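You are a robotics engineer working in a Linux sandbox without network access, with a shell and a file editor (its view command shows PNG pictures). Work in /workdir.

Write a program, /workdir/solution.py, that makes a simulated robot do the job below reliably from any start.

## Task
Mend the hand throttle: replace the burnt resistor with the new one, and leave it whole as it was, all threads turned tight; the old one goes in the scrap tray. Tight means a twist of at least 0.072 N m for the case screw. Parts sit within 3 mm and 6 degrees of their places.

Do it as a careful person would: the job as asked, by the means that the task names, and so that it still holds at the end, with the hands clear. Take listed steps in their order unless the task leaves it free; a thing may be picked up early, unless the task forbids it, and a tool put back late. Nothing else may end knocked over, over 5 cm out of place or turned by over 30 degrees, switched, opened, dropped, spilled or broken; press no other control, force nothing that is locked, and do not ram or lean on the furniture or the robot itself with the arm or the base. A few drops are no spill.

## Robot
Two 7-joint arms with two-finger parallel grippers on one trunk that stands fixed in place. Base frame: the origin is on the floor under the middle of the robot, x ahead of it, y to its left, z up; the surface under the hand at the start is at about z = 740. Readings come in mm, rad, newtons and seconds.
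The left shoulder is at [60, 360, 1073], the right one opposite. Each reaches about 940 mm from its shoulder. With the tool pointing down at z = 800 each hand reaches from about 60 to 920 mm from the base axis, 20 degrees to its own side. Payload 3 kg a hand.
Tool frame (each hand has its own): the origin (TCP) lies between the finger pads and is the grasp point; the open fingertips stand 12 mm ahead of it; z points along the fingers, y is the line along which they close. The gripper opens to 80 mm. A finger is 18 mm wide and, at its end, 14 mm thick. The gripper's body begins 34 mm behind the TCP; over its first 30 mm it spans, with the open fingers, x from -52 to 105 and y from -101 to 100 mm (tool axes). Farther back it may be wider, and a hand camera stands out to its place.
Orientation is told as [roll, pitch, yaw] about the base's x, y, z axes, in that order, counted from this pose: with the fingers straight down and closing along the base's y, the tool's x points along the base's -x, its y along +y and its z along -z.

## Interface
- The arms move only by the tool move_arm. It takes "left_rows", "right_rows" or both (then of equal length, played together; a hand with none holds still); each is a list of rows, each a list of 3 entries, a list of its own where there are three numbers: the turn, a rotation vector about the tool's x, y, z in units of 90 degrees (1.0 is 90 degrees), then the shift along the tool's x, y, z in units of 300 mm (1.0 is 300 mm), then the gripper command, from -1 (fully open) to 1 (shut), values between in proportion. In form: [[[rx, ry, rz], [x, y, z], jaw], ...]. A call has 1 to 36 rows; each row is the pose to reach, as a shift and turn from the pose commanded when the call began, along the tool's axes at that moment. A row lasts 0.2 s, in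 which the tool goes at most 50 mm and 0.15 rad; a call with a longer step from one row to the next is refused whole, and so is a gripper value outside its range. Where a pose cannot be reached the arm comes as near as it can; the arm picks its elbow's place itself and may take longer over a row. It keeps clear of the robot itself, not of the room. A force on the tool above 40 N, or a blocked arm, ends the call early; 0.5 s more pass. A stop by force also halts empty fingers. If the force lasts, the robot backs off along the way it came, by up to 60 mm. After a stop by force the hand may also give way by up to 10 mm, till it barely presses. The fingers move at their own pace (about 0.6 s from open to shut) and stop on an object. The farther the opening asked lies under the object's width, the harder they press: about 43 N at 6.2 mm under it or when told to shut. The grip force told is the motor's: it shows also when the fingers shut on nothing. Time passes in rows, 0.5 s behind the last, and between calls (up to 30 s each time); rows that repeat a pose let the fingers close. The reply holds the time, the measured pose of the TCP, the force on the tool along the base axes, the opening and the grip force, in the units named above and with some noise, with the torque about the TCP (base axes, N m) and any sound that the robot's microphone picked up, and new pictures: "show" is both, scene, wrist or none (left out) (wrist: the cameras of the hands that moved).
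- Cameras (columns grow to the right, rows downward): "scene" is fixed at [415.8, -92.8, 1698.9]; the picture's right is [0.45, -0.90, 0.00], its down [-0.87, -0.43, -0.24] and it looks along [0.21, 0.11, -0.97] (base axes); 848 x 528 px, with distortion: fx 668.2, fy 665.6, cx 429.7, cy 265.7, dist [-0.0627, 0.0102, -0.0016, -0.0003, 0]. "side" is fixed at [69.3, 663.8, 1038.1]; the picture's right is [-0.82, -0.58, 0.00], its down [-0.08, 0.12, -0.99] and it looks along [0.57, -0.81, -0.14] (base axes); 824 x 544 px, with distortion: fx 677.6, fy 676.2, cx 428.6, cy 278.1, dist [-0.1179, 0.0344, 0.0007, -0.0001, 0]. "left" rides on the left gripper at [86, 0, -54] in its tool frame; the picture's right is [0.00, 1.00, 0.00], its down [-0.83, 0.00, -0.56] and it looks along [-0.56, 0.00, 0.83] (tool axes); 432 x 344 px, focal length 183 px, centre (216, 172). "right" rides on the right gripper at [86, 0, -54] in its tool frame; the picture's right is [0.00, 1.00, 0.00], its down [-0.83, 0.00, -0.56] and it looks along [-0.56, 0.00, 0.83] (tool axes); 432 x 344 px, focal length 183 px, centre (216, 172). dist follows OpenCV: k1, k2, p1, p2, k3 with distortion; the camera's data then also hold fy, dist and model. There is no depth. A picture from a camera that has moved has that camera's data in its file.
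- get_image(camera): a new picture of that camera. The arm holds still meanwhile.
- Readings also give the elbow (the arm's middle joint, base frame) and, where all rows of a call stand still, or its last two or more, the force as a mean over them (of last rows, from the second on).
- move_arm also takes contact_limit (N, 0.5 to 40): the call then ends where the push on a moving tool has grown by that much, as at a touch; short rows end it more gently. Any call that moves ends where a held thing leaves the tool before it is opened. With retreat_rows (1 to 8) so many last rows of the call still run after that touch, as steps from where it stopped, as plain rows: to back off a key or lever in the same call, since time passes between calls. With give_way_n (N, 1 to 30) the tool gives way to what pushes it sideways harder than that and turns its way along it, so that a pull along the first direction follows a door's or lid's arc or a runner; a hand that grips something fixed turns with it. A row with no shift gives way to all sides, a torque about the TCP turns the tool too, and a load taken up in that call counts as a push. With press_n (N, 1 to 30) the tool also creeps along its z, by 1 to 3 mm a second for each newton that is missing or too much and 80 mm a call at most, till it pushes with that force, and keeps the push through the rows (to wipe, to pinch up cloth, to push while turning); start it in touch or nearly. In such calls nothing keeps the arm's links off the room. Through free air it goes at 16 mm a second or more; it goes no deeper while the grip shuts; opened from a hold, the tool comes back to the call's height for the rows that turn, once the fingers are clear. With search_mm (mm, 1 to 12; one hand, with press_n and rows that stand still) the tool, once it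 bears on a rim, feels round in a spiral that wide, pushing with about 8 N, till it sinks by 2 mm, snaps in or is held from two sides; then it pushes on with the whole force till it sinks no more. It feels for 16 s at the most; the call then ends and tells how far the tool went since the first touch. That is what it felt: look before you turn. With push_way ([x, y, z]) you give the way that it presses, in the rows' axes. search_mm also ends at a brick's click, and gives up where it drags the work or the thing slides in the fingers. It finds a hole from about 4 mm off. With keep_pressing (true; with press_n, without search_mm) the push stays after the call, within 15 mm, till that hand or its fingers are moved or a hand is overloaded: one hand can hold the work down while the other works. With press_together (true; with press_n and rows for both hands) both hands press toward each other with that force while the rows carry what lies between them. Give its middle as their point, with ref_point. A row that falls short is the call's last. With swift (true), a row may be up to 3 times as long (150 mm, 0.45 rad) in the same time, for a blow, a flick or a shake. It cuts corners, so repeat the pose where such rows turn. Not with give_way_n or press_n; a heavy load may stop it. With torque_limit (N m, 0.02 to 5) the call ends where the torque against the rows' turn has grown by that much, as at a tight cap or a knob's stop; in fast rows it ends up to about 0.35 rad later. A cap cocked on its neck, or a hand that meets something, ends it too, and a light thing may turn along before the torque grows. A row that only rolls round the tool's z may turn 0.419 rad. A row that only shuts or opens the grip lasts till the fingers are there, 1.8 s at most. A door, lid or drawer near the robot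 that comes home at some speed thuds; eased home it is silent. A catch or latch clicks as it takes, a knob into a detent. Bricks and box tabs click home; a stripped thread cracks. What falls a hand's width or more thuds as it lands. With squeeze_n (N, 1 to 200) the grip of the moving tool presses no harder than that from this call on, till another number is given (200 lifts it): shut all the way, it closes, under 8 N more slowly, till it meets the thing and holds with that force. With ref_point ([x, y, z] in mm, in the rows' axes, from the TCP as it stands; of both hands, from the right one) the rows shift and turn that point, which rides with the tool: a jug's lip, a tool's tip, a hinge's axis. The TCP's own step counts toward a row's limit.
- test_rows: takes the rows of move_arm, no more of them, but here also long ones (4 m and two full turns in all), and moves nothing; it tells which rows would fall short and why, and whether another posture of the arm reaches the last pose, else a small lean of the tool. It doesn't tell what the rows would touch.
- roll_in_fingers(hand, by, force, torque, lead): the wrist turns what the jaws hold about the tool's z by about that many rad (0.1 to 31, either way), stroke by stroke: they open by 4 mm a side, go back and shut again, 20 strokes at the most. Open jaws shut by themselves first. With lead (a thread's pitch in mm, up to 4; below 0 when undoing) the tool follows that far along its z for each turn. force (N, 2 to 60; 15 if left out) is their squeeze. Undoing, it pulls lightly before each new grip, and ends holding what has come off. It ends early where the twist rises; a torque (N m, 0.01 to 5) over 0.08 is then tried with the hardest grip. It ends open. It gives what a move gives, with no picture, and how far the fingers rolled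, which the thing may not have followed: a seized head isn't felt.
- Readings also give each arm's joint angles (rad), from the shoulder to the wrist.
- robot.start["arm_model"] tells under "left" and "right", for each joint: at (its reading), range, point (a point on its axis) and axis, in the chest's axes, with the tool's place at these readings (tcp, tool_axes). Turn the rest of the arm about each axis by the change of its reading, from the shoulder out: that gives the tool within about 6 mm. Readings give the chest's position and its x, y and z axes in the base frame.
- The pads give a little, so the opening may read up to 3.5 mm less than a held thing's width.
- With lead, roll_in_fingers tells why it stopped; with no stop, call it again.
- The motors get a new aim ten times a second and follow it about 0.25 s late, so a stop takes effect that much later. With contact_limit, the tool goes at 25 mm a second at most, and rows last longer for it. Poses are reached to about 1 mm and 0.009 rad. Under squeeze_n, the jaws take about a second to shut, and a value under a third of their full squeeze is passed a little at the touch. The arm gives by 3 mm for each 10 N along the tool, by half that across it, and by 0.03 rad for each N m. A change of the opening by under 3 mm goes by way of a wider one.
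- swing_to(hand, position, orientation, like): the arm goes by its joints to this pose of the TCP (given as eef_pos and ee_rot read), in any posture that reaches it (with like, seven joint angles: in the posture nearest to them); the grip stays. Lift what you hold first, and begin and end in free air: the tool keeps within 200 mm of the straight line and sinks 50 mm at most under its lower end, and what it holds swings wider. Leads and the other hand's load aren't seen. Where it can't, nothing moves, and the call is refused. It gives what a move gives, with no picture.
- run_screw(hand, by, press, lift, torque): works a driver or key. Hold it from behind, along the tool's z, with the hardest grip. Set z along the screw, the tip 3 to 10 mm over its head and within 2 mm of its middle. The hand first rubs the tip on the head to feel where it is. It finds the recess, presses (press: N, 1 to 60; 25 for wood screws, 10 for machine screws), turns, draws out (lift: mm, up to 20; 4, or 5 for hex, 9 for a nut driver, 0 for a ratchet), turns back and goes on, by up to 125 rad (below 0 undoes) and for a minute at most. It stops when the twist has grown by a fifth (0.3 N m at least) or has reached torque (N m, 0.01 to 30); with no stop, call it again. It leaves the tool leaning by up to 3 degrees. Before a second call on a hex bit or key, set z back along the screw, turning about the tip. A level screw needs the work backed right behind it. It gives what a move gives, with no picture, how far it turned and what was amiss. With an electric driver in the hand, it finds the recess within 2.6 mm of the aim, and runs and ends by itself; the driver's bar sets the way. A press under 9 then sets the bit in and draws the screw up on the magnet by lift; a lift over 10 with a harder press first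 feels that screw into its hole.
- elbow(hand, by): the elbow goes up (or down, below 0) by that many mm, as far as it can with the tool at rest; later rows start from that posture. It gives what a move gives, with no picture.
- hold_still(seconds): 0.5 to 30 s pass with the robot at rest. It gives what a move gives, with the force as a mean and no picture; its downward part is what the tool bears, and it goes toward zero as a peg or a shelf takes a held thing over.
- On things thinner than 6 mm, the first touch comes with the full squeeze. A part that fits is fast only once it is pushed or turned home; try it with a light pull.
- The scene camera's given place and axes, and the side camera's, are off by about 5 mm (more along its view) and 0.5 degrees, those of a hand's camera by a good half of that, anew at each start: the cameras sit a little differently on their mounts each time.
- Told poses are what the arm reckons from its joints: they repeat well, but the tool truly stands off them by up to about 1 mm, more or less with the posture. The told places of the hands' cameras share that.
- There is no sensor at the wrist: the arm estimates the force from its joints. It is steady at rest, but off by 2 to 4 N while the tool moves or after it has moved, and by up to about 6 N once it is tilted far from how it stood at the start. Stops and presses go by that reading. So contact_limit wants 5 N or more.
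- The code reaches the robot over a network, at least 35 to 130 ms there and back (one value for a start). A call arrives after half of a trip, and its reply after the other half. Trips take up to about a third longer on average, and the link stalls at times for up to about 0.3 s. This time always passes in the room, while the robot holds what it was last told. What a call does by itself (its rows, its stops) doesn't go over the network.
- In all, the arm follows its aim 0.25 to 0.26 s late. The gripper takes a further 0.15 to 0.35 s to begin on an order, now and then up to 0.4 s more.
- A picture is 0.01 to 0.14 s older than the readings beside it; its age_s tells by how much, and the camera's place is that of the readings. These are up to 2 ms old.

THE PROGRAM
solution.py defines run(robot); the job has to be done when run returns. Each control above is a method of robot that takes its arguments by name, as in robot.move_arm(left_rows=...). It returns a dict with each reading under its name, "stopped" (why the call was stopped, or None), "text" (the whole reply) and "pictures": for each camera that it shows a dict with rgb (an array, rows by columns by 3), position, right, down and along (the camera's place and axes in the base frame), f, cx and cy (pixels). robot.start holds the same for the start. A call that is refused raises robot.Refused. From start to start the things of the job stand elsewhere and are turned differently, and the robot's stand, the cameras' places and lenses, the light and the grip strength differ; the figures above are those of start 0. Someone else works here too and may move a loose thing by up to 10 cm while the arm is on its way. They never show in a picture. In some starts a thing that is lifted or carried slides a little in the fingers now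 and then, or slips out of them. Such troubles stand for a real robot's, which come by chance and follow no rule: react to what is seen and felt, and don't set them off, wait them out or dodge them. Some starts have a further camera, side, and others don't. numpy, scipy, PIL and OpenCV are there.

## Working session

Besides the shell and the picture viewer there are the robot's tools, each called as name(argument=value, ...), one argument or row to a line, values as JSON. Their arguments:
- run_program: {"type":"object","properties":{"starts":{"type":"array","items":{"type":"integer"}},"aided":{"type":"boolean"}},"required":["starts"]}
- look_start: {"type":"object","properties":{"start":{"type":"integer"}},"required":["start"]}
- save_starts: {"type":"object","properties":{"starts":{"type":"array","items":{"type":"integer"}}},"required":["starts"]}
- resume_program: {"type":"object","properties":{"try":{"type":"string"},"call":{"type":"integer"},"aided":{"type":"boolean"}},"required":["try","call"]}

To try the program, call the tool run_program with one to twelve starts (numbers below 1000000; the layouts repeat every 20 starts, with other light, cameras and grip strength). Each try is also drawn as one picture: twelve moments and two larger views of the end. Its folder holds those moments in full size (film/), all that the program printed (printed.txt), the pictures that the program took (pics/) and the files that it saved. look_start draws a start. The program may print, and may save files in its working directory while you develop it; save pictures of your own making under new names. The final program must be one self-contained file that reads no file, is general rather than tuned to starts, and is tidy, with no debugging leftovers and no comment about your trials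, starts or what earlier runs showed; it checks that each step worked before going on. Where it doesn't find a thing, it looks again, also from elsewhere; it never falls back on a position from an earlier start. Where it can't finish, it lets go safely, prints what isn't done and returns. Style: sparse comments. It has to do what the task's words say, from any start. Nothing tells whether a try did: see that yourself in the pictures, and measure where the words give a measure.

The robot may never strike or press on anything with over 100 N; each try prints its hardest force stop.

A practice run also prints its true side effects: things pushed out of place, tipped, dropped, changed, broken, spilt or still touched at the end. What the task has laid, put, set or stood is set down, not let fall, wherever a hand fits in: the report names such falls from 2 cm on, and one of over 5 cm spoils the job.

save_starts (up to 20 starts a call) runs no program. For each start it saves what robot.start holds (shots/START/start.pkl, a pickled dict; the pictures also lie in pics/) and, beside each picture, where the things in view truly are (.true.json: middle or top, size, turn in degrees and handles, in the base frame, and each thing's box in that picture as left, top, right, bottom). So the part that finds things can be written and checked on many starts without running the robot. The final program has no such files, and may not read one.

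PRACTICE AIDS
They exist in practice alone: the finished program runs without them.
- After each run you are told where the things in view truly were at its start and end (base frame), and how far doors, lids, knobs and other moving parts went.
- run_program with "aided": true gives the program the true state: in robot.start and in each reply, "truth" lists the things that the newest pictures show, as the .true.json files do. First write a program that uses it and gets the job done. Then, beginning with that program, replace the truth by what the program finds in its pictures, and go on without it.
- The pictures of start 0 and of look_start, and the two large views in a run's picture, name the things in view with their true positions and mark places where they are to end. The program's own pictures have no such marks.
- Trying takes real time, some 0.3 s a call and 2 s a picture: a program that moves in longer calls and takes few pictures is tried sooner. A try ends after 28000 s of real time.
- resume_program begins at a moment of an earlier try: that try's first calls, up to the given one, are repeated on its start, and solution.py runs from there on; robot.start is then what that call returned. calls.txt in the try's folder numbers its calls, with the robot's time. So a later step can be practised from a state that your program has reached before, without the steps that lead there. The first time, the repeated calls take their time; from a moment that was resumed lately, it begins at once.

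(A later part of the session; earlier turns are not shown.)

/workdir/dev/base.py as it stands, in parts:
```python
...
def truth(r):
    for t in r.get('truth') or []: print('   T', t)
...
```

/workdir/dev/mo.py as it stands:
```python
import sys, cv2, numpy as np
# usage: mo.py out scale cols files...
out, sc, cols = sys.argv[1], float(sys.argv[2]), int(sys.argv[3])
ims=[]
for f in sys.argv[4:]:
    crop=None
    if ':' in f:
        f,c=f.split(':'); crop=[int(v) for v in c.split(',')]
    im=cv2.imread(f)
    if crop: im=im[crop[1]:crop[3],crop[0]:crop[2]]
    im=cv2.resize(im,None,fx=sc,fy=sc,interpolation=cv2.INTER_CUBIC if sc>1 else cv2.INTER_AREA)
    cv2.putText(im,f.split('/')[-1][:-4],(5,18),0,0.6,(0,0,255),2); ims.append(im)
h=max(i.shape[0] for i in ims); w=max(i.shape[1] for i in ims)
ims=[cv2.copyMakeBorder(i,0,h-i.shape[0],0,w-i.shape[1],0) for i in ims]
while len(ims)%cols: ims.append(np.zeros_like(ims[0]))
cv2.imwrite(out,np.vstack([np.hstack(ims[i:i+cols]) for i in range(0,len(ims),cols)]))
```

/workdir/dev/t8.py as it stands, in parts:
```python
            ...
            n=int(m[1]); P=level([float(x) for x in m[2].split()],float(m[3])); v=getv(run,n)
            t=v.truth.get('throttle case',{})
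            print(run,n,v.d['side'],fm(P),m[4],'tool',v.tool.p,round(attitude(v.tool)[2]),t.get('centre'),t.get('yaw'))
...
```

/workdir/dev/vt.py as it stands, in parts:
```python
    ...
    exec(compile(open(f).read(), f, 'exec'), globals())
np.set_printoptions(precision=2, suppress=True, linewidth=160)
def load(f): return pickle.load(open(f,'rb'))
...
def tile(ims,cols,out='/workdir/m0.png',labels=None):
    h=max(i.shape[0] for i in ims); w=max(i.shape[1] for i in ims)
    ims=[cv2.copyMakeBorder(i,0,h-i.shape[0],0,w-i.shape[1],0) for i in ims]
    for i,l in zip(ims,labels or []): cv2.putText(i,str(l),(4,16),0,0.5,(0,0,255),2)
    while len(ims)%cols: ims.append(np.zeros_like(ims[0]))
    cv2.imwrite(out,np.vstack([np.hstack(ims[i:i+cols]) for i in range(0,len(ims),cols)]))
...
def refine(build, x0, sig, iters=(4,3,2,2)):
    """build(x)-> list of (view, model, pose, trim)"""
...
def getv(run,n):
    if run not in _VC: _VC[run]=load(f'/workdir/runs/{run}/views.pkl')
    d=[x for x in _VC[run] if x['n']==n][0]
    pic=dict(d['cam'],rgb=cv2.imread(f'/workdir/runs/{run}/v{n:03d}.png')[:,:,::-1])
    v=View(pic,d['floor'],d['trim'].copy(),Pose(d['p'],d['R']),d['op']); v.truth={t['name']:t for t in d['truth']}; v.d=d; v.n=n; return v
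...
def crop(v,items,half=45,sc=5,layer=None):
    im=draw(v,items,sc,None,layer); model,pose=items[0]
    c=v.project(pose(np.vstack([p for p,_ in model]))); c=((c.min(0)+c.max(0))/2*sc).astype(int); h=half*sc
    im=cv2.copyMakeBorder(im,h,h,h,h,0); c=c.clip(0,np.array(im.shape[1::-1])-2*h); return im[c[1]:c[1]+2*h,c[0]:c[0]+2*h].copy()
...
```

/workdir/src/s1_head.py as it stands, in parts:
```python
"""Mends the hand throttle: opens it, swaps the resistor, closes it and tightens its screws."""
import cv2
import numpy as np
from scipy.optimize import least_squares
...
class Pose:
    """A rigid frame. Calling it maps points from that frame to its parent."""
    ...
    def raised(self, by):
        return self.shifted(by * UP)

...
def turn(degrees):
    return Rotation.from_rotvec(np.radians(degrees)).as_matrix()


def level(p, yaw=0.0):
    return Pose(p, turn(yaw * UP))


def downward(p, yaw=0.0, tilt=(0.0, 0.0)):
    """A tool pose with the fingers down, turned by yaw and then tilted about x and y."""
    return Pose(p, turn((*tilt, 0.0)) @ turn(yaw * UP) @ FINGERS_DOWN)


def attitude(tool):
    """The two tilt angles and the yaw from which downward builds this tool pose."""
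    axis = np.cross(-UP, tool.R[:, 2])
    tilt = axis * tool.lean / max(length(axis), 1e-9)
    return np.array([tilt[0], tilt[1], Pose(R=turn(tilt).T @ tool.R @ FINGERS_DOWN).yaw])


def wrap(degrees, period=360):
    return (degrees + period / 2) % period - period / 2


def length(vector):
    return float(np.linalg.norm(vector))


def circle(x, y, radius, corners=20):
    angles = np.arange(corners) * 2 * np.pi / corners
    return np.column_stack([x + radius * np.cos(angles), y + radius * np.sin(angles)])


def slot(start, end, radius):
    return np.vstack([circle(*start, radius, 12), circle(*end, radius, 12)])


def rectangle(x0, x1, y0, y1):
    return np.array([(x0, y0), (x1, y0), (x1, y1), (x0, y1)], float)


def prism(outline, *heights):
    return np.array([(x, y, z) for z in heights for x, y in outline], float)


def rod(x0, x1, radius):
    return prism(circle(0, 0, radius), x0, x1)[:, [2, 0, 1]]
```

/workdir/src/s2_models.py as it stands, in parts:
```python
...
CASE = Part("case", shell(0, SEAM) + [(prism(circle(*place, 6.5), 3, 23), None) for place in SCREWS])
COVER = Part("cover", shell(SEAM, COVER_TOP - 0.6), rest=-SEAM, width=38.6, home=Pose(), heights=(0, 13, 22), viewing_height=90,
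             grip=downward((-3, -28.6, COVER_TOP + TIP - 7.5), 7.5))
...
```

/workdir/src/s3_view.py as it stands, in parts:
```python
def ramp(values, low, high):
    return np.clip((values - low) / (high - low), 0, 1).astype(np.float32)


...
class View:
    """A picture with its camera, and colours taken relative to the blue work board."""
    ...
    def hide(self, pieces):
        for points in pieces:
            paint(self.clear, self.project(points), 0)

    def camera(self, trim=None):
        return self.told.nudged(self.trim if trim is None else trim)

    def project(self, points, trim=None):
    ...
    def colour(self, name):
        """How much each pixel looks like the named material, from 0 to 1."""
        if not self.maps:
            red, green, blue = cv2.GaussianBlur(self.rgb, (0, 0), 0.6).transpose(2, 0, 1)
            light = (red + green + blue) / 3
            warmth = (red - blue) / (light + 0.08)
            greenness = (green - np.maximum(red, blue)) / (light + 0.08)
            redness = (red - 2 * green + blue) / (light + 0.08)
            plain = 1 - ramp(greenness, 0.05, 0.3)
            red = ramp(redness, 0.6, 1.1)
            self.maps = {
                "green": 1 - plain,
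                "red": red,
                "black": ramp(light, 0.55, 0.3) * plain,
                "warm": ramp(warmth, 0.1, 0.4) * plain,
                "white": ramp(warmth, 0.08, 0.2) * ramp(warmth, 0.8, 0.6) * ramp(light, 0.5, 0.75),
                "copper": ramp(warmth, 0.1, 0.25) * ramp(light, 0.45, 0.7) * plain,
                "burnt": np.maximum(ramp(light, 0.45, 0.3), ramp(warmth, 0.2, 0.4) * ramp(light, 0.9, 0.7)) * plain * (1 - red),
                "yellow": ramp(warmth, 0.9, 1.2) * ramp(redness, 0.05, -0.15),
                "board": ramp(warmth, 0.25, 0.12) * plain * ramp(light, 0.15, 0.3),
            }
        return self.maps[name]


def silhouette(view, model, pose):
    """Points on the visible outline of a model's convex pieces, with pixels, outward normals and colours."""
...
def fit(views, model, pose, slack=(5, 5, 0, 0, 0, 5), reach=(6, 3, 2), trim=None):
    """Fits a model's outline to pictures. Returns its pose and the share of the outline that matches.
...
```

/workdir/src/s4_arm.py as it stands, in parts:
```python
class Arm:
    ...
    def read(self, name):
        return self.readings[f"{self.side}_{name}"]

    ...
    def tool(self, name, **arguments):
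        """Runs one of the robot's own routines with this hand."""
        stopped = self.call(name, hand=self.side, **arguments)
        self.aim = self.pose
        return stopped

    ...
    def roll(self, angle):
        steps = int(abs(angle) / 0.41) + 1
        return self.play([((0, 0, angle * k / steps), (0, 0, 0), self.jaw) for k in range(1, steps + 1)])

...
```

View /workdir/m0.png

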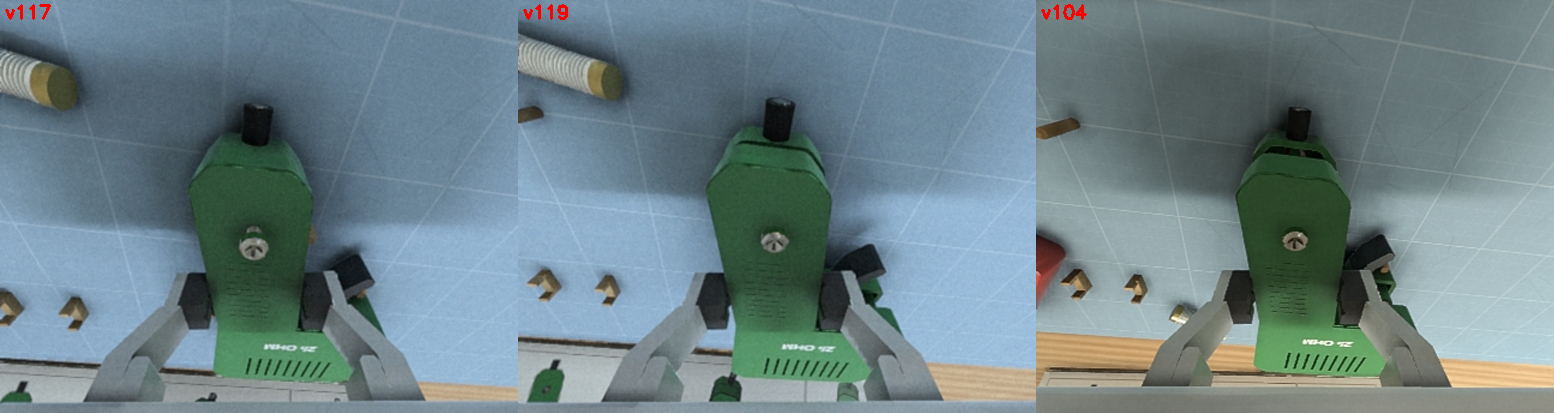

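```bash
cd /workdir; cat > dev/t12.py <<'E'
exec(open('/workdir/dev/vt.py').read())
import re
for run in ['018_start0','018_start1','018_start2','018_start6','018_start7','018_start8','018_start17','018_start3']:
    case=None;k=0
    for l in open(f'/workdir/runs/{run}/log.txt'):
        m=re.match(r"  FIT find_case\S* \['throttle'\] \[(\d+)\] \[(.*?)\] r\S+ p\S+ y(\S+) m(\S+)",l)
        if m: case=level([float(x) for x in m[2].split()],float(m[3]))
        m=re.match(r"  FIT check_hold<pick \['cover'\] \[(\d+)\] \[(.*?)\] r\S+ p\S+ y(\S+) m(\S+)",l)
        if m:
            P=level([float(x) for x in m[2].split()],float(m[3]))
            if 10<P.p[2]<25 and length((P.p-case.p)[:2])<5 and k<1:
                k+=1;v=getv(run,int(m[1])); v.hide([P(c) for c,_ in COVER.pieces])
                Q,mt=fit([v],CASE.pieces,case,(2,2,0,0,0,2),(3,2))
                Z,mz=fit([v],CASE.pieces,case,(3,3,40,0,0,2),(8,4,2))
                print(run,m[1],round(mt,2),(Q.p-case.p),sum(len(s[0]) for s in silhouette(v,CASE.pieces,case)),'zfree',Z.p-case.p,round(mz,2))
E
python3 dev/t12.py; ls runs/003_start0 runs/002_start0 | tr '\n' ' '; cat dev/e3.py | head -60
```

```text
018_start0 104 0.55 [1.13 0.47 0.  ] 44 zfree [1.18 0.59 5.02] 0.59
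018_start1 103 0.55 [ 1.24 -0.35  0.  ] 45 zfree [ 1.36 -0.29 -0.68] 0.55
018_start2 104 0.57 [0.83 0.54 0.  ] 40 zfree [0.83 0.15 6.57] 0.79
018_start6 102 0.65 [ 1.21 -0.13  0.  ] 48 zfree [ 1.65 -0.05 -0.44] 0.5
018_start7 119 0.37 [-0.41  0.52  0.  ] 43 zfree [-0.34  0.33  5.06] 0.56
018_start8 100 0.54 [ 0.56 -0.3   0.  ] 46 zfree [ 0.28 -0.34  9.29] 0.67
018_start17 101 0.6 [ 0.74 -0.83  0.  ] 45 zfree [ 0.93 -0.74 -0.62] 0.63
018_start3 100 0.54 [ 1.05 -0.43  0.  ] 45 zfree [ 0.64 -0.31  5.34] 0.62
runs/002_start0: a0.pkl a0.png a1.pkl a1.png a10.pkl a10.png a11.pkl a11.png a12.pkl a12.png a2.pkl a2.png a3.pkl a3.png a4.pkl a4.png a5.pkl a5.png a6.pkl a6.png a7.pkl a7.png a8.pkl a8.png a9.pkl a9.png calls.txt film film.png pics printed.txt solution.py  runs/003_start0: b0.pkl b0.png b1.pkl b1.png b2.pkl b2.png b3.pkl b3.png b4.pkl b4.png b5.pkl b5.png b6.pkl b6.png b7.pkl b7.png calls.txt film film.png pics printed.txt solution.py def run(robot):
    L, R, W = setup(robot)
    L.snap('c00')
    L.go([501.8,46.8,860], ori(0), hold=1); L.go([501.8,46.8,860], ori(0), hold=1); L.rep(); L.snap('c0'); R.snap('c1')
    R.go([503,-170,850], ori(90,-35,0), hold=1);
    for i in range(3):
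        L.do('run_screw', by=-20, press=10, lift=4); L.rep(); print(W['last'].keys()); tr(L.snap(f'c{2+i}'),'driver','screw')
```

```bash
cd /workdir; python3 dev/mo.py m0.png 1.2 3 runs/002_start0/a7*.png runs/002_start0/a8*.png runs/002_start0/a9*.png runs/003_start0/b0*.png runs/003_start0/b1*.png runs/003_start0/b2*.png runs/003_start0/b3*.png 2>&1 | tail -1; cat runs/003_start0/printed.txt | cut -c1-260 | head -40
```

```text
 left t 4.8 p [557.7 369.  879.5] rot [0. 0. 0.] F [-0.4  0.4  0.6] T [ -30. -150.   40.] op 56.0 gf 0.1 stop None
 left t 7.0 p [557.4 369.7 820.2] rot [0. 0. 0.] F [ 0.2  0.6 -1. ] T [-140.  -80.  -10.] op 56.0 gf 0.0 stop None
 left t 8.8 p [557.4 369.6 820.3] rot [0. 0. 0.] F [ 0.7  0.  -0.9] T [-50.  10.  20.] op 31.1 gf 42.4 stop None
   T stubby screwdriver [558.0, 371.0, 794.0] yaw 72.0 tilt 87 [745.0, 842.0] [[558.0, 369.0, 820.0]]
 left t 10.9 p [557.9 369.8 880.6] rot [0. 0. 0.] F [ 1.9  0.6 -1.3] T [-150.   80.   80.] op 31.1 gf 43.2 stop None
   T stubby screwdriver [559.0, 371.0, 854.0] yaw 73.0 tilt 87 [806.0, 903.0] [[559.0, 370.0, 880.0]]
 left t 13.7 p [503.1  41.  879.7] rot [-0.11  0.    0.  ] F [ 0.6  0.6 -0.7] T [-10. -10. 130.] op 31.1 gf 42.7 stop None
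   T stubby screwdriver [504.0, 43.0, 854.0] yaw 74.0 tilt 87 [805.0, 902.0] [[504.0, 41.0, 879.0]]
 right t 17.1 p [502.2 -59.6 789.2] rot [ -0.11 -35.18  90.07] F [ 1.3 -0.1  2.3] T [-150. -260. -160.] op 79.9 gf 0.0 stop None
 left t 19.2 p [503.   42.1 860.1] rot [0. 0. 0.] F [ 1.1  0.7 -0.1] T [-50. 140. 140.] op 30.9 gf 43.0 stop None
   T stubby screwdriver [504.0, 44.0, 834.0] yaw 75.0 tilt 87 [785.0, 882.0] [[503.0, 42.0, 860.0]]
```

View /workdir/m0.png

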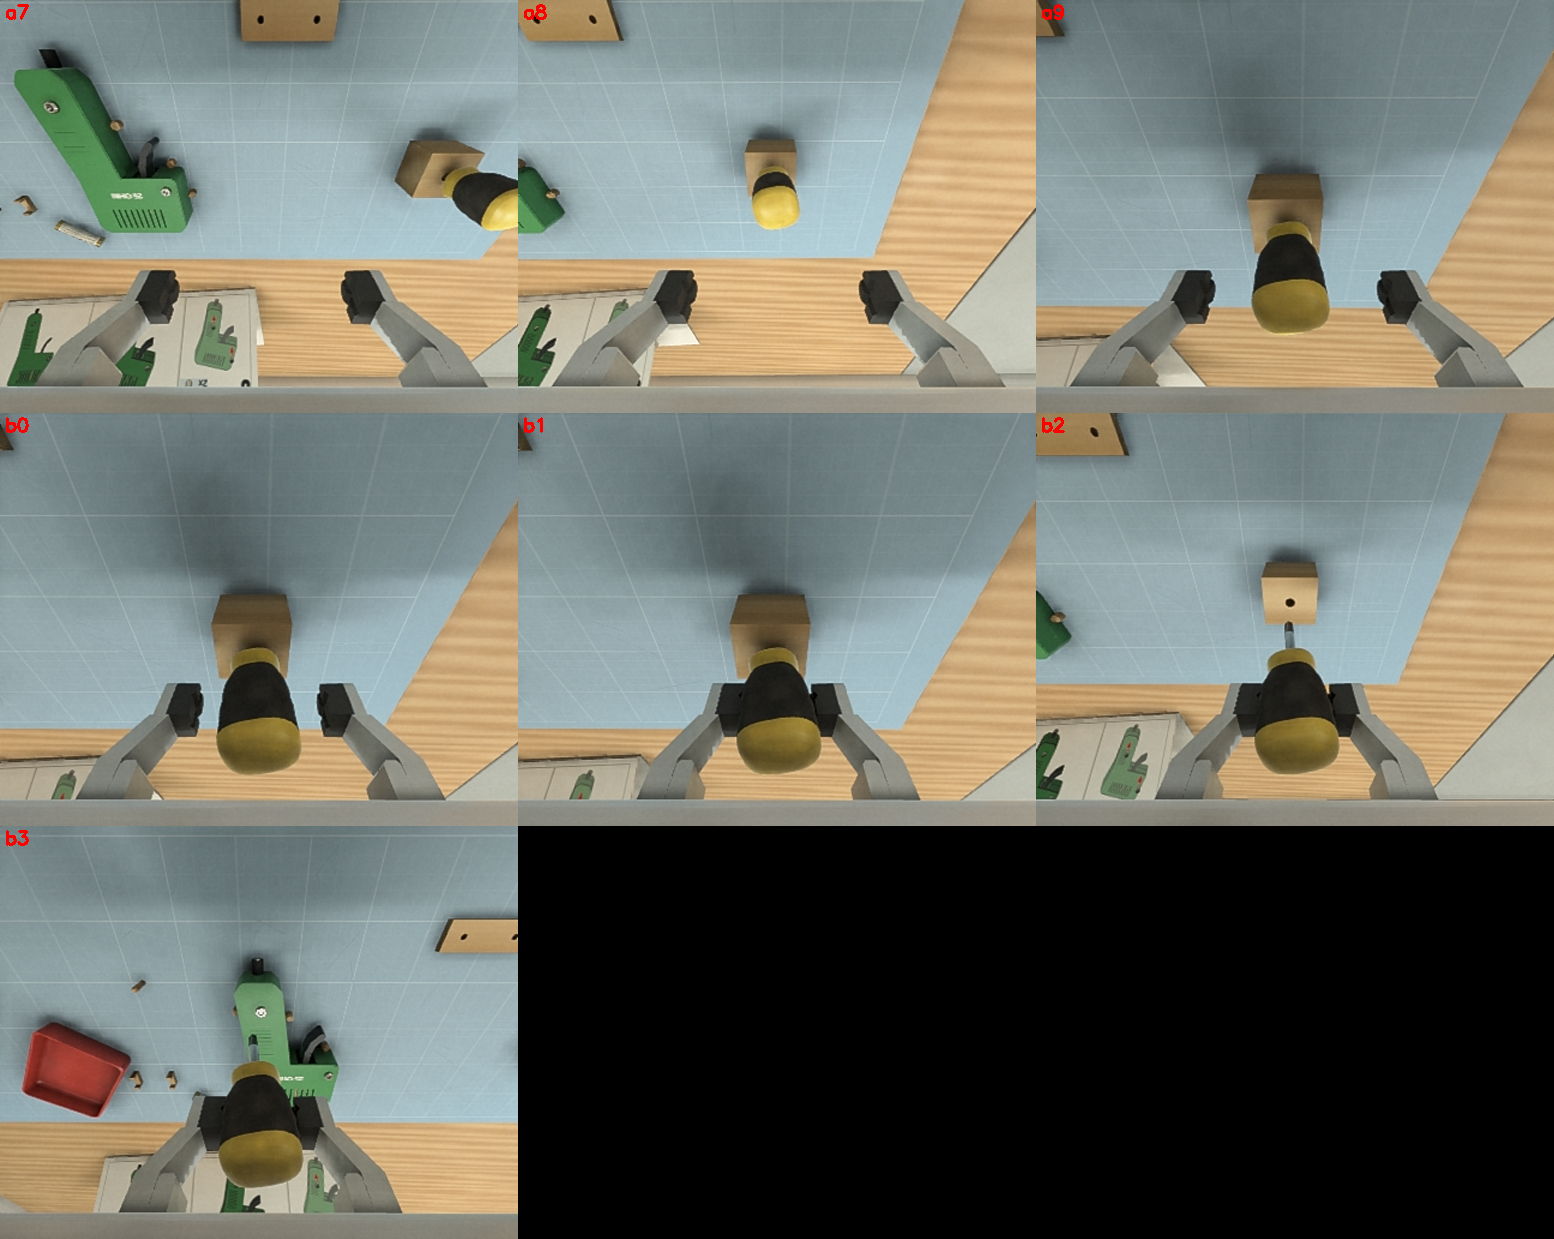

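```bash
cd /workdir; cat > dev/t13.py <<'E'
exec(open('/workdir/dev/vt.py').read())
trim=np.array([0.4,-0.85,-2.3,-0.2,-0.12,-0.08])
def ov(f):
    d=load('/workdir/runs/'+f+'.pkl'); T=Pose(d['p'],d['R']).raised(-746); v=View(d['pic'],746,trim,T,float(d['op'])); return v
def lathe(*rings): return np.vstack([prism(circle(0,0,r),z) for z,r in rings])
V={k:ov(f) for k,f in dict(a8='002_start0/a8',a9='002_start0/a9',b0='003_start0/b0',b2='003_start0/b2',b3='003_start0/b3').items()}
def model(x):
    return [(lathe((0,1),(3,2.5),(14,2.5)),'black'),(lathe((14,2.5),(x[0],2.5)),None),(lathe((x[0],x[1]),(x[2],x[1])),'yellow'),
            (lathe((x[2],x[3]),((x[2]+x[4])/2,x[5]),(x[4],x[6])),'black'),(lathe((x[4],x[6]),(x[7],x[8]),(95,x[9]),(97,6)),'yellow')]
x0=[42,10,48,11,80,14,16.5,90,16.5,12]
P0={'a8':(559.5,373,0),'a9':(559.5,373,0),'b0':(559,373,0),'b2':(560,373,60),'b3':(505,44.5,59)}
keys=list(P0)
def pose(x,j): 
    q=x[10+5*j:15+5*j]; return Pose(np.array(P0[keys[j]])+q[:3],turn((q[3]+2.5,q[4]-1,0)))
def build(x): return [(V[k],model(x),pose(x,j),None) for j,k in enumerate(keys)]
x=refine(build,x0+[0]*25,[3,2,3,2,4,2,1,3,1,2]+[3,3,.4,2,2]*5,(5,4,3,2,2))
print(x[:10]); 
for j,k in enumerate(keys): print(k,pose(x,j).p,x[13+5*j:15+5*j], 'in tool',(V[k].tool.inverse*pose(x,j)).p)
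tile([crop(V[k],[(model(x),pose(x,j))],75,3) for j,k in enumerate(keys)]+[crop(V['b2'],[(model(x),pose(x,3))],75,3,l) for l in('yellow','black','warm')],4)
v=V['b2']
def backp(v,px,z):
    c=v.camera(); d=c.R@np.array([(px[0]-v.picture['cx'])/v.picture['f'],(px[1]-v.picture['cy'])/v.picture['f'],1]); return c.p+d*(z-c.p[2])/d[2]
w=1-v.rgb[152:164,205:219,0]/np.median(v.rgb[152:164,205:219,0]); w=np.maximum(w-.3,0); px=np.array([(w.sum(0)*np.arange(205,219)).sum(),(w.sum(1)*np.arange(152,164)).sum()])/w.sum()
print(px,[backp(v,px,z) for z in (30,34,38)], (w>0.2).sum())
E
python3 dev/t13.py
```

```text
cost 0.046483772430018215
[41.96 10.56 46.73  8.93 78.83 15.49 16.36 90.   16.51 12.  ]
a8 [558.85 370.19   0.01] [-0.2  0.1] in tool [  1.42  -1.3  154.88]
a9 [558.83 364.83   0.02] [-5.2  -0.06] in tool [-0.21 -6.15 83.91]
b0 [558.83 364.76  -0.07] [-5.21  0.06] in tool [-1.43 -4.94 74.27]
b2 [560.02 371.08  60.  ] [-0.32 -0.62] in tool [-2.12  1.28 74.6 ]
b3 [505.32  42.39  59.  ] [-0.31 -0.52] in tool [-2.22  1.54 74.69]
[211.33 157.64] [array([562.79, 364.79,  30.  ]), array([560.49, 364.92,  34.  ]), array([558.19, 365.05,  38.  ])] 41
```

View /workdir/m0.png

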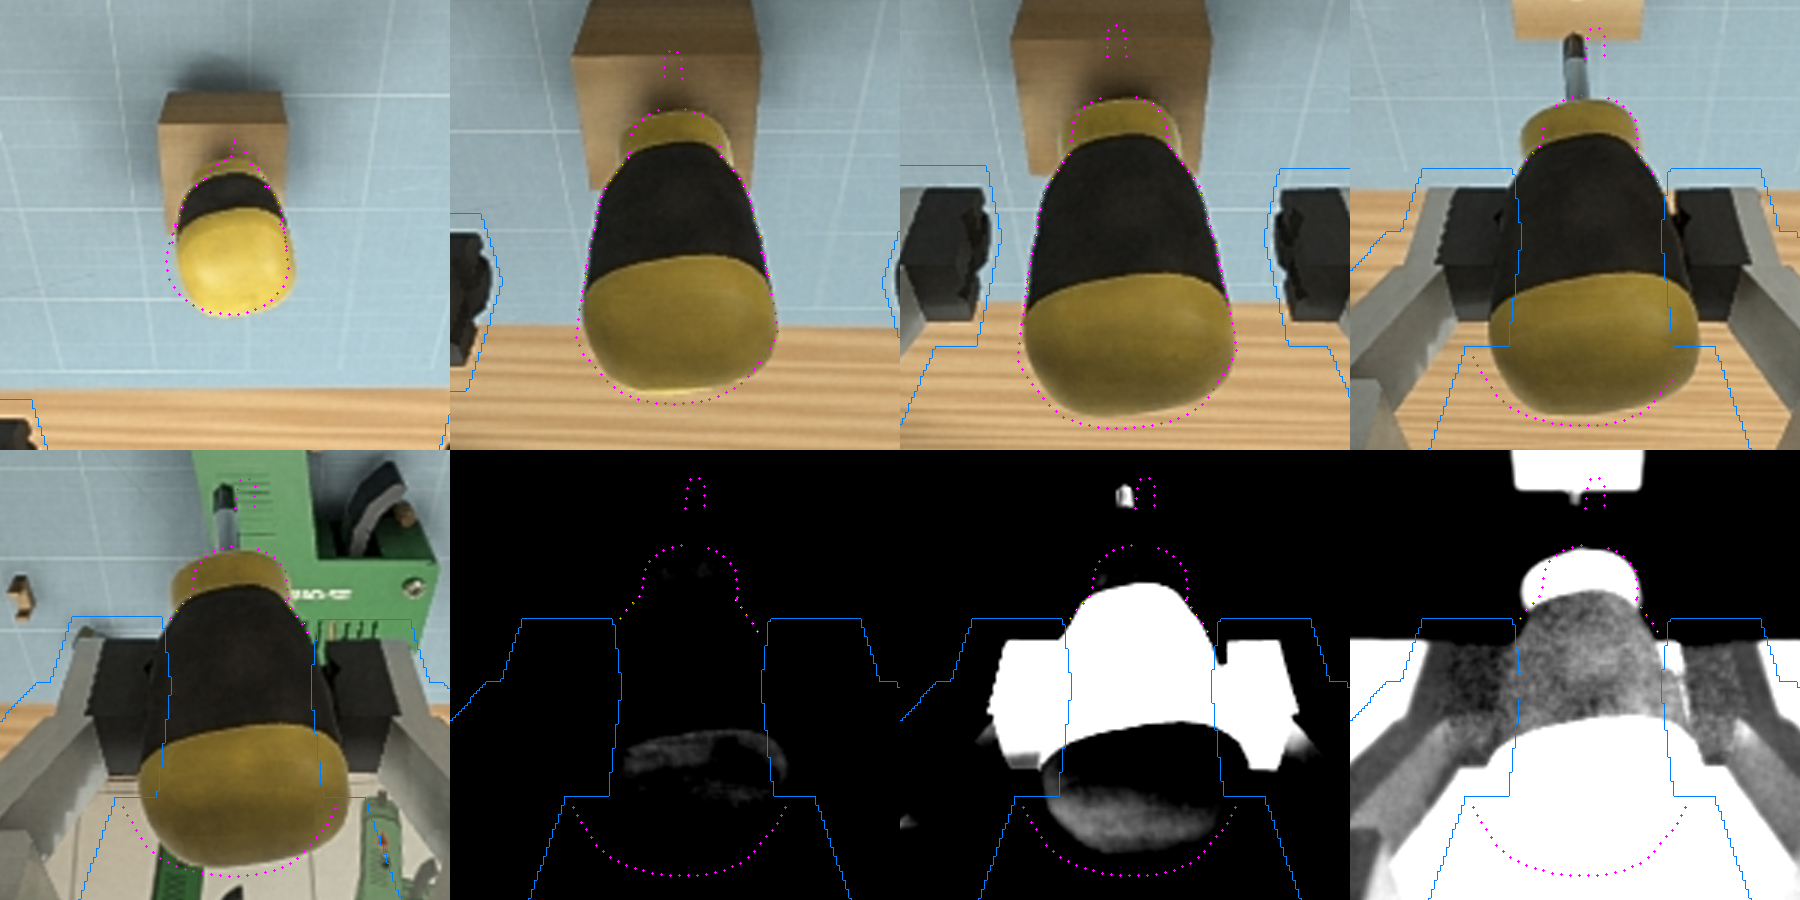

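```bash
cd /workdir; cat > dev/t14.py <<'E'
exec(open('/workdir/dev/vt.py').read())
import json
def stats(v,P,name):
    px=v.project(P); x,y=np.round(px).astype(int)
    if not(3<x<v.rgb.shape[1]-3 and 3<y<v.rgb.shape[0]-3): return ''
    r,g,b=v.rgb[y-1:y+2,x-1:x+2].reshape(-1,3).mean(0); l=(r+g+b)/3
    return '%s l%.2f w%.2f r%.2f |'%(name,l,(r-b)/(l+.08),(r-2*g+b)/(l+.08))
for s in range(20):
    st=load(f'/workdir/shots/{s}/start.pkl'); out=''
    for cam in ('left','scene'):
        T=json.load(open(f'/workdir/shots/{s}/pics/000_{cam}.true.json'))['things']
        d=[t for t in T if 'driver' in t['name'] and 'box' in t]
        v=View(st['pictures'][cam],746)
        if d: 
            c=np.array(d[0]['handles'][0],float); out+=stats(v,np.array([c[0],c[1],93]),cam+' cap')
        b=[t for t in T if 'board' in t['name']]
        if b and cam=='left': c=b[0]['centre']; out+=stats(v,np.array([c[0]+185,c[1]+280,-6]),'wood')
    print(s,out)
trim=np.array([0.4,-0.85,-2.3,-0.2,-0.12,-0.08])
for f in ('002_start0/a8','002_start0/a9','003_start0/b0'):
    d=load('/workdir/runs/'+f+'.pkl'); T=Pose(d['p'],d['R']).raised(-746); v=View(d['pic'],746,trim,T,float(d['op']))
    print(stats(v,np.array([558,370,96]),'top'),stats(v,np.array([542,370,85]),'side'),stats(v,np.array([545,365,35]),'block'),stats(v,np.array([545,369,65]),'black'))
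E
python3 dev/t14.py
```

```text
0 left cap l1.15 w0.74 r-0.22 |wood l1.01 w0.64 r0.06 |
1 left cap l1.08 w0.83 r-0.21 |wood l0.95 w0.65 r0.07 |
2 left cap l1.13 w0.63 r-0.26 |wood l0.94 w0.65 r0.09 |
3 left cap l1.06 w0.27 r0.04 |wood l1.04 w0.59 r0.07 |scene cap l1.16 w0.79 r-0.23 |
4 left cap l1.16 w0.82 r-0.17 |wood l1.02 w0.65 r0.07 |scene cap l1.11 w0.90 r-0.21 |
5 left cap l1.13 w0.81 r-0.22 |wood l0.99 w0.65 r0.05 |
6 left cap l0.25 w0.21 r0.06 |wood l0.94 w0.66 r0.08 |scene cap l1.07 w0.58 r-0.16 |
7 left cap l1.07 w0.75 r-0.24 |wood l0.96 w0.58 r0.08 |
8 left cap l0.26 w0.29 r0.03 |wood l1.00 w0.57 r0.05 |
9 left cap l1.12 w0.86 r-0.19 |wood l0.98 w0.68 r0.06 |
10 left cap l1.12 w0.81 r-0.18 |wood l0.92 w0.67 r0.07 |scene cap l1.12 w0.87 r-0.18 |
11 left cap l1.14 w0.89 r-0.23 |wood l0.99 w0.67 r0.07 |scene cap l1.12 w0.91 r-0.20 |
12 left cap l1.08 w0.80 r-0.21 |wood l0.98 w0.63 r0.08 |scene cap l1.02 w0.84 r-0.25 |
13 left cap l1.09 w0.87 r-0.21 |wood l0.94 w0.69 r0.07 |scene cap l1.00 w0.90 r-0.24 |
14 left cap l1.11 w0.78 r-0.24 |wood l0.97 w0.68 r0.07 |
15 left cap l1.12 w0.82 r-0.17 |wood l0.94 w0.71 r0.10 |
16 left cap l1.10 w0.83 r-0.19 |wood l0.99 w0.66 r0.08 |scene cap l1.18 w0.81 r-0.21 |
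17 left cap l1.05 w0.87 r-0.21 |wood l0.92 w0.66 r0.07 |
18 left cap l1.01 w0.55 r-0.28 |wood l1.00 w0.44 r-0.01 |
19 left cap l1.06 w0.87 r-0.24 |wood l0.91 w0.69 r0.06 |
top l1.10 w0.81 r-0.24 | side l0.56 w0.80 r-0.21 | block l0.55 w0.61 r0.04 | black l0.23 w0.21 r0.01 |
top l0.70 w0.86 r-0.18 | side l0.22 w0.64 r-0.14 | block l0.59 w0.64 r0.04 | black l0.20 w0.24 r0.02 |
top l0.69 w0.73 r-0.13 | side l0.21 w0.32 r0.00 | block l0.52 w0.67 r0.05 | black l0.19 w0.24 r0.00 |
```

```bash
cd /workdir; python3 - <<'E'
import re
s=open('src/s1_head.py').read()
i=s.index('def rod(')
s=s[:i]+'''def lathe(*rings):
    """A round piece, from its (height, radius) pairs."""
    return np.vstack([prism(circle(0, 0, radius), z) for z, radius in rings])


def rod(x0, x1, radius):
    return lathe((x0, radius), (x1, radius))[:, [2, 0, 1]]


def rim(outline, z, step=3.0):
    """Points along a closed outline."""
    sides = [np.linspace(a, b, int(length(np.subtract(b, a)) / step) + 2) for a, b in zip(outline, np.roll(outline, -1, 0))]
    return prism(np.vstack(sides), z)


@dataclass(eq=False)
class Grip:
    """Where the tool is when it holds a part, and how wide the part is there."""
    tool: Pose
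    width: float
    fitting: bool = True


@dataclass(eq=False)
class Part:
    """A thing's shape as convex pieces with their colours, and how it lies, is gripped and is fitted."""
    name: str
    pieces: list
    rest: float = 0.0
    period: float = 360
    slack: tuple = (20, 20, 20, 30, 30, 30)
    grips: tuple = ()
    home: Pose = None
    probes: tuple = ()
    heights: tuple = (0,)
    viewing_height: float = 70

    def __post_init__(self):
        self.corners = np.vstack([corners for corners, _ in self.pieces])
        self.middle = (self.corners.min(0) + self.corners.max(0)) / 2

    def flat(self, pose):
        return level((*pose.p[:2], self.rest), pose.yaw)

    def lies_on_board(self, pose):
        return abs(pose.p[2] - self.rest) < 0.1 and pose.lean < 0.1
'''
s=s.replace('import cv2\n','from dataclasses import dataclass\nfrom itertools import product\n\nimport cv2\n')
open('src/s1_head.py','w').write(s)
E
cat > src/s2_models.py <<'E'


# Lengths are in mm and heights count from the top of the work board.
BOARD_TOP = 746.0
TIP = 12.0
CARRY = 31.0
MARGIN = 7.5
FINGER = (prism(rectangle(-10, 10, -1, 15), -9, TIP),
          np.vstack([prism(rectangle(-11, 11, 5, 17), -2), prism(rectangle(-14, 14, 12, 32), -36)]))
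PALM = prism(rectangle(-52, 105, -101, 100), -34)
MOUNT_SPREAD = (3, 3, 4, 0.4, 0.4, 0.4)
CALIBRATION_VIEWS = ((-170, 85, 10, 50), (-90, 75, 45, -40), (50, 110, 0, -60), (0, 85, 25, 0))

# The throttle's own frame: x from the handle to the head, y to the trigger's side.
OUTLINES = ([(27, -44.6), (83.1, -46.1), (91.3, -38), (91.3, 37.3), (83.3, 45.5), (29.2, 45.5), (25.8, 42.3), (25.4, -4.2)],
            [(27, -44.6), (25.4, -4.2), (-52.2, -16.5), (-60.3, -24.7), (-60.3, -48.2), (-50.8, -55.1)])
OUTLINE = np.array(OUTLINES[0] + OUTLINES[1][2:])
SEAM, COVER_TOP, HEAD_TOP = 13.0, 29.0, 33.0
SCREWS = ((37.5, 35.8), (-36.4, -33.2))
PITCH, THREAD = 0.8, 5.0
TWIST = 0.09
PIVOT = level((38.3, 11.7, 3.0), -2.0)
SEAT = level((71.5, 0.0, 13.6), 90.0)
STOP_TOP = 17.0
CASE_TOPS = np.vstack([rim(OUTLINE, SEAM), *(prism(circle(*place, 6.5), 23) for place in SCREWS),
                       prism(circle(*PIVOT.p[:2], 2), 22), *(rim(rectangle(65, 78, y - 1, y + 1), STOP_TOP) for y in (-27, 27))])
BLADE = ((-6, 0.5), (-20, 1.5), (-32.1, 5), (-41.3, 12.7))
BLADE_PINCH = downward((-39.5, 11.2, 12 + TIP), -40)


def shell(bottom, top):
    return [(prism(outline, bottom, top), "green") for outline in OUTLINES]


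THROTTLE = Part("throttle", shell(0, COVER_TOP - 0.6))
CASE = Part("case", shell(0, SEAM) + [(prism(circle(*place, 6.5), 3, 23), None) for place in SCREWS])
COVER = Part("cover", shell(SEAM, COVER_TOP - 0.6), rest=-SEAM, home=Pose(), heights=(0, 13, 22), viewing_height=90,
             grips=(Grip(downward((-3, -28.6, COVER_TOP - 7.5 + TIP), 7.5), 38.6),),
             probes=[((*place, COVER_TOP), 15) for place in SCREWS])
TRIGGER = Part("trigger", [(lathe((0, 7.25), (22.4, 7.25)), "black")]
               + [(prism(slot(start, end, 3.15), 0.5, 17.5), "black") for start, end in zip(BLADE, BLADE[1:])]
               + [(prism(np.vstack([circle(5, -0.7, 3), circle(34.9, -5, 4)]), 20.2, 21.7), "copper")],
               home=PIVOT, heights=(0, 10), grips=(Grip(downward((-22, 2.3, 11.5 + TIP), 170.3), 6.2),),
               probes=[(PIVOT((0, 0, 22.4)), 0)])

BY_THE_ENDS = Grip(downward((0, 0, TIP - 0.5), 90), 49.0)
BY_THE_SIDES = tuple(Grip(downward((x, 0, TIP - 3)), 11.8, fitting=False) for x in (0, -14, 14))
RESISTOR = dict(rest=6.5, period=180, slack=(20, 20, 20, 0, 30, 30), home=SEAT, heights=(0, 7, 15), probes=[(SEAT((0, 0, 6.5)), 0)])
NEW = Part("new resistor", [(rod(-21, 21, 6.5), "white"), (rod(-25, -21, 6.3), "warm"), (rod(21, 25, 6.3), "warm")],
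           grips=(BY_THE_ENDS, *BY_THE_SIDES), **RESISTOR)
BURNT = Part("burnt resistor", [(rod(-25, 25, 6.5), "burnt")], grips=(*BY_THE_SIDES, BY_THE_ENDS), **RESISTOR)

TRAY = Part("scrap tray", [(np.vstack([prism(rectangle(-51, 51, -38, 38), 0), prism(rectangle(-55, 55, -42.5, 42.5), 22)]), "red")],
            period=180, slack=(20, 20, 0, 0, 0, 30), viewing_height=100)
TRAY_FLOOR = 4.0

# The screwdriver's frame has its origin at the tip.
DRIVER = Part("screwdriver", [(lathe((80, 16.5), (90, 16.5), (95, 12), (97, 6)), "yellow"),
                              (lathe((49, 10), (64, 15), (80, 16.5)), "black")], period=1)
DRIVER_TIP = [(lathe((0, 1), (3, 2.5), (12, 2.5)), "black"), (lathe((12, 2.5), (42, 2.5)), None)]
DRIVER_GRIP = Grip(downward((0, 0, 74)), 32.0)
BLOCK_TOP = 35.0
BLOCK_HOLE = [(lathe((BLOCK_TOP, 3.3)), "dark")]
E
python3 - <<'E'
s=open('/workdir/src/s3_view.py').read()
s=s.replace('"yellow": ramp(warmth, 0.9, 1.2) * ramp(redness, 0.05, -0.15),','"yellow": ramp(warmth, 0.35, 0.55) * ramp(redness, -0.02, -0.12) * plain,\n                "dark": ramp(light, 0.8, 0.3),')
open('/workdir/src/s3_view.py','w').write(s)
E
cat > dev/t15.py <<'E'
import glob
for f in sorted(glob.glob('/workdir/src/s[1-3]_*.py')): exec(open(f).read())
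src=open('/workdir/dev/vt.py').read(); exec(src[src.index('np.set_printoptions'):]); import pickle,re
ims=[];lab=[]
for run in ['018_start0','018_start1','018_start2','018_start6','018_start7','018_start8','018_start17','018_start3','017_start5']:
    out=[]
    for l in open(f'/workdir/runs/{run}/log.txt'):
        m=re.match(r"  FIT find_case\S* \['(throttle|case)'\] \[(\d+)\] \[(.*?)\] r\S+ p\S+ y(\S+) m(\S+)",l)
        if m and float(m[5])>.6:
            P=level([float(x) for x in m[3].split()],float(m[4])); v=getv(run,int(m[2])); t=v.truth.get('wiper trigger'); c=v.truth.get('throttle case')
            if not t or not c or length((np.array(t['centre'])-P((35,16,0)))[:2])>8 or abs(attitude(v.tool)[2])>20: continue
            if m[1]=='throttle': v.hide([P(x) for x,_ in COVER.pieces])
            Q,mt=fit([v],TRIGGER.pieces,P*PIVOT,(0,0,0,0,0,25),(10,5,2))
            out.append('%s%s %.1f/%d m%.2f'%(m[1][0],m[2],wrap(Q.yaw-P.yaw+2),t['yaw']-c['yaw'],mt))
            if len(out) in(1,4): ims.append(crop(v,[(TRIGGER.pieces,Q)],50,2)); lab.append(run[9:]+' '+out[-1])
    print(run,' | '.join(out))
tile(ims,8,labels=lab)
E
python3 dev/t15.py
```

```text
018_start0 t34 0.9/0 m0.38 | t62 1.3/1 m0.32 | t93 0.5/0 m0.31 | c123 0.2/0 m0.65 | c249 1.8/1 m0.50 | c255 2.5/1 m0.52 | t279 1.6/1 m0.32 | t281 1.8/1 m0.33 | t308 1.8/2 m0.40 | t335 0.2/-1 m0.32
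018_start1 t33 1.1/0 m0.38 | t61 2.9/2 m0.44 | t92 2.2/1 m0.40 | c122 1.4/1 m0.60
018_start2 t34 1.3/0 m0.38 | t62 1.0/0 m0.43 | t93 0.2/-2 m0.40 | c123 0.1/-1 m0.62
018_start6 t34 11.8/0 m0.38 | t60 11.0/-1 m0.49 | t91 1.0/0 m0.35 | c123 0.4/0 m0.52 | c315 2.4/2 m0.47 | c330 2.0/2 m0.56 | c354 1.7/2 m0.53 | t386 2.5/1 m0.40 | t389 2.5/1 m0.49 | t416 13.7/1 m0.21 | t443 2.6/2 m0.49
018_start7 t33 1.0/0 m0.34 | t59 1.4/0 m0.34 | t90 1.8/0 m0.37 | t108 1.1/0 m0.37
018_start8 t33 1.2/0 m0.40 | t59 4.5/2 m0.44 | t89 0.7/0 m0.36 | c119 0.6/0 m0.61
018_start17 t34 0.4/0 m0.53 | t60 0.4/-1 m0.53 | t90 -0.3/-1 m0.64 | c120 -1.0/-1 m0.64
018_start3 t33 1.0/0 m0.44 | t59 -1.2/-3 m0.38 | t89 -4.2/-5 m0.38 | c119 -5.1/-6 m0.57 | c134 -5.2/-6 m0.56 | c149 -5.2/-6 m0.58 | c164 -5.3/-6 m0.58 | c179 -5.4/-6 m0.56 | c194 -4.7/-6 m0.47 | c209 -5.3/-6 m0.55
017_start5 t33 1.4/0 m0.41 | t59 -1.9/-3 m0.40 | t89 -3.5/-4 m0.41 | c109 -4.1/-5 m0.64
```

View /workdir/m0.png

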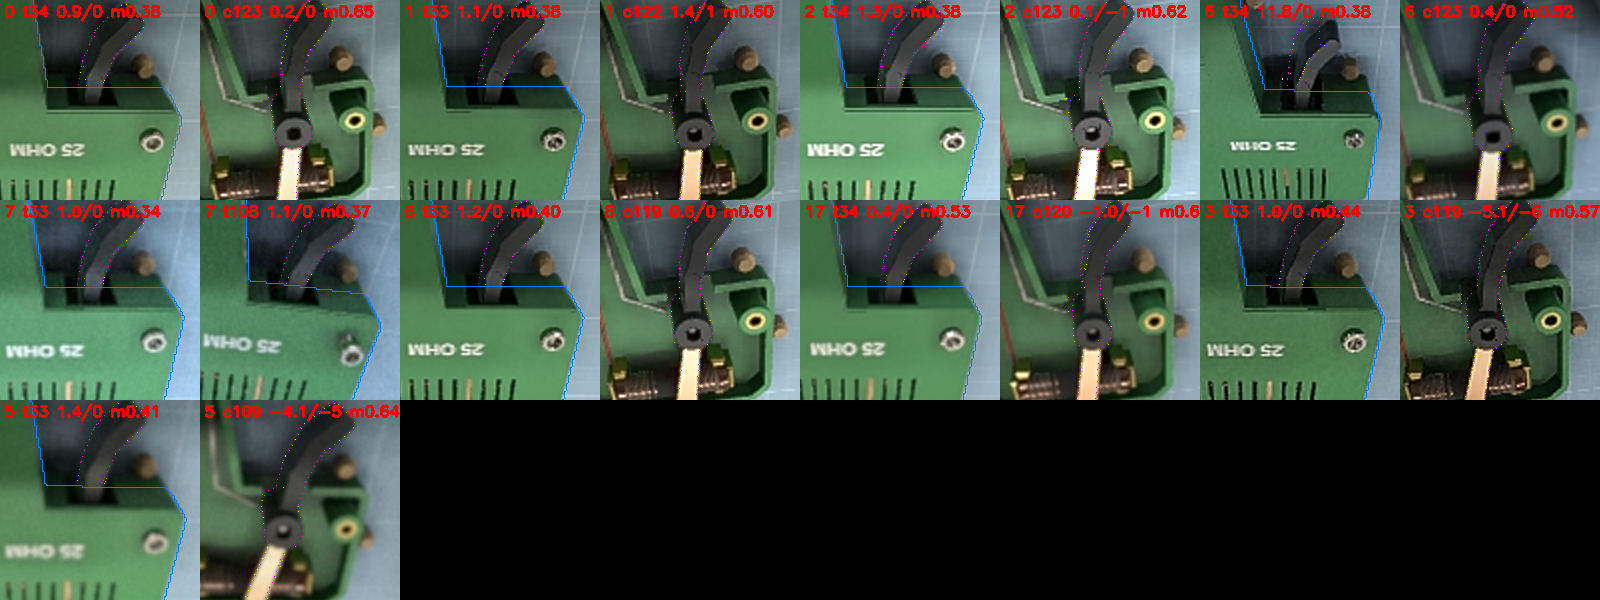

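```bash
cd /workdir; cat > dev/t16.py <<'E'
import glob
for f in sorted(glob.glob('/workdir/src/s[1-3]_*.py')): exec(open(f).read())
src=open('/workdir/dev/vt.py').read(); exec(src[src.index('np.set_printoptions'):]); import pickle,re
W=[];L=[]
for run in ['018_start0','018_start1','018_start2','018_start6','018_start7','018_start8','018_start17','018_start3']:
    case=None;k=0
    for l in open(f'/workdir/runs/{run}/log.txt'):
        m=re.match(r"  FIT find_case\S* \['throttle'\] \[(\d+)\] \[(.*?)\] r\S+ p\S+ y(\S+) m(\S+)",l)
        if m: 
            case=level([float(x) for x in m[2].split()],float(m[3]))
        m=re.match(r"  FIT check_hold<pick \['cover'\] \[(\d+)\] \[(.*?)\] r\S+ p\S+ y(\S+) m(\S+)",l)
        if m:
            P=level([float(x) for x in m[2].split()],float(m[3]))
            if P.p[2]<3 and k<1 and length((P.p-case.p)[:2])<5: W.append((getv(run,int(m[1])),case))
            if 10<P.p[2]<25 and length((P.p-case.p)[:2])<5 and k<1:
                k+=1;v=getv(run,int(m[1])); v.hide([P(c) for c,_ in COVER.pieces]); L.append((run,v,case,P))
def model(x): return [(rod(x[0],-59,x[1])+(0,x[2],x[3]),'black')]+[(c,None) for c,_ in shell(0,SEAM)]
x=refine(lambda x:[(v,model(x),c,None) for v,c in W],[-72.5,4,-36.5,7],[1,1,2,.5]); print(x)
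ims=[]
M=model(x)[:1]+shell(0,SEAM)
for run,v,case,P in L:
    r=[fit([v],m,case.raised(h),(2,2,0,0,0,1),(3,2))[1] for m in (M,model(x)) for h in (0,P.p[2]-5)]
    print(run,np.round(r,2)); ims.append(crop(v,[(model(x)[:1],case),(M,case)],40,3))
tile(ims,8)
E
python3 dev/t16.py
```

```text
cost 0.27715715485774617
[-72.14   5.08 -37.13   7.16]
018_start0 [0.48 0.44 0.42 0.  ]
018_start1 [0.65 0.38 0.55 0.57]
018_start2 [0.63 0.52 0.65 0.57]
018_start6 [0.66 0.46 0.59 0.46]
018_start7 [0.35 0.48 0.   0.  ]
018_start8 [0.6  0.43 0.55 0.43]
018_start17 [0.75 0.39 0.89 0.67]
018_start3 [0.61 0.49 0.65 0.57]
```

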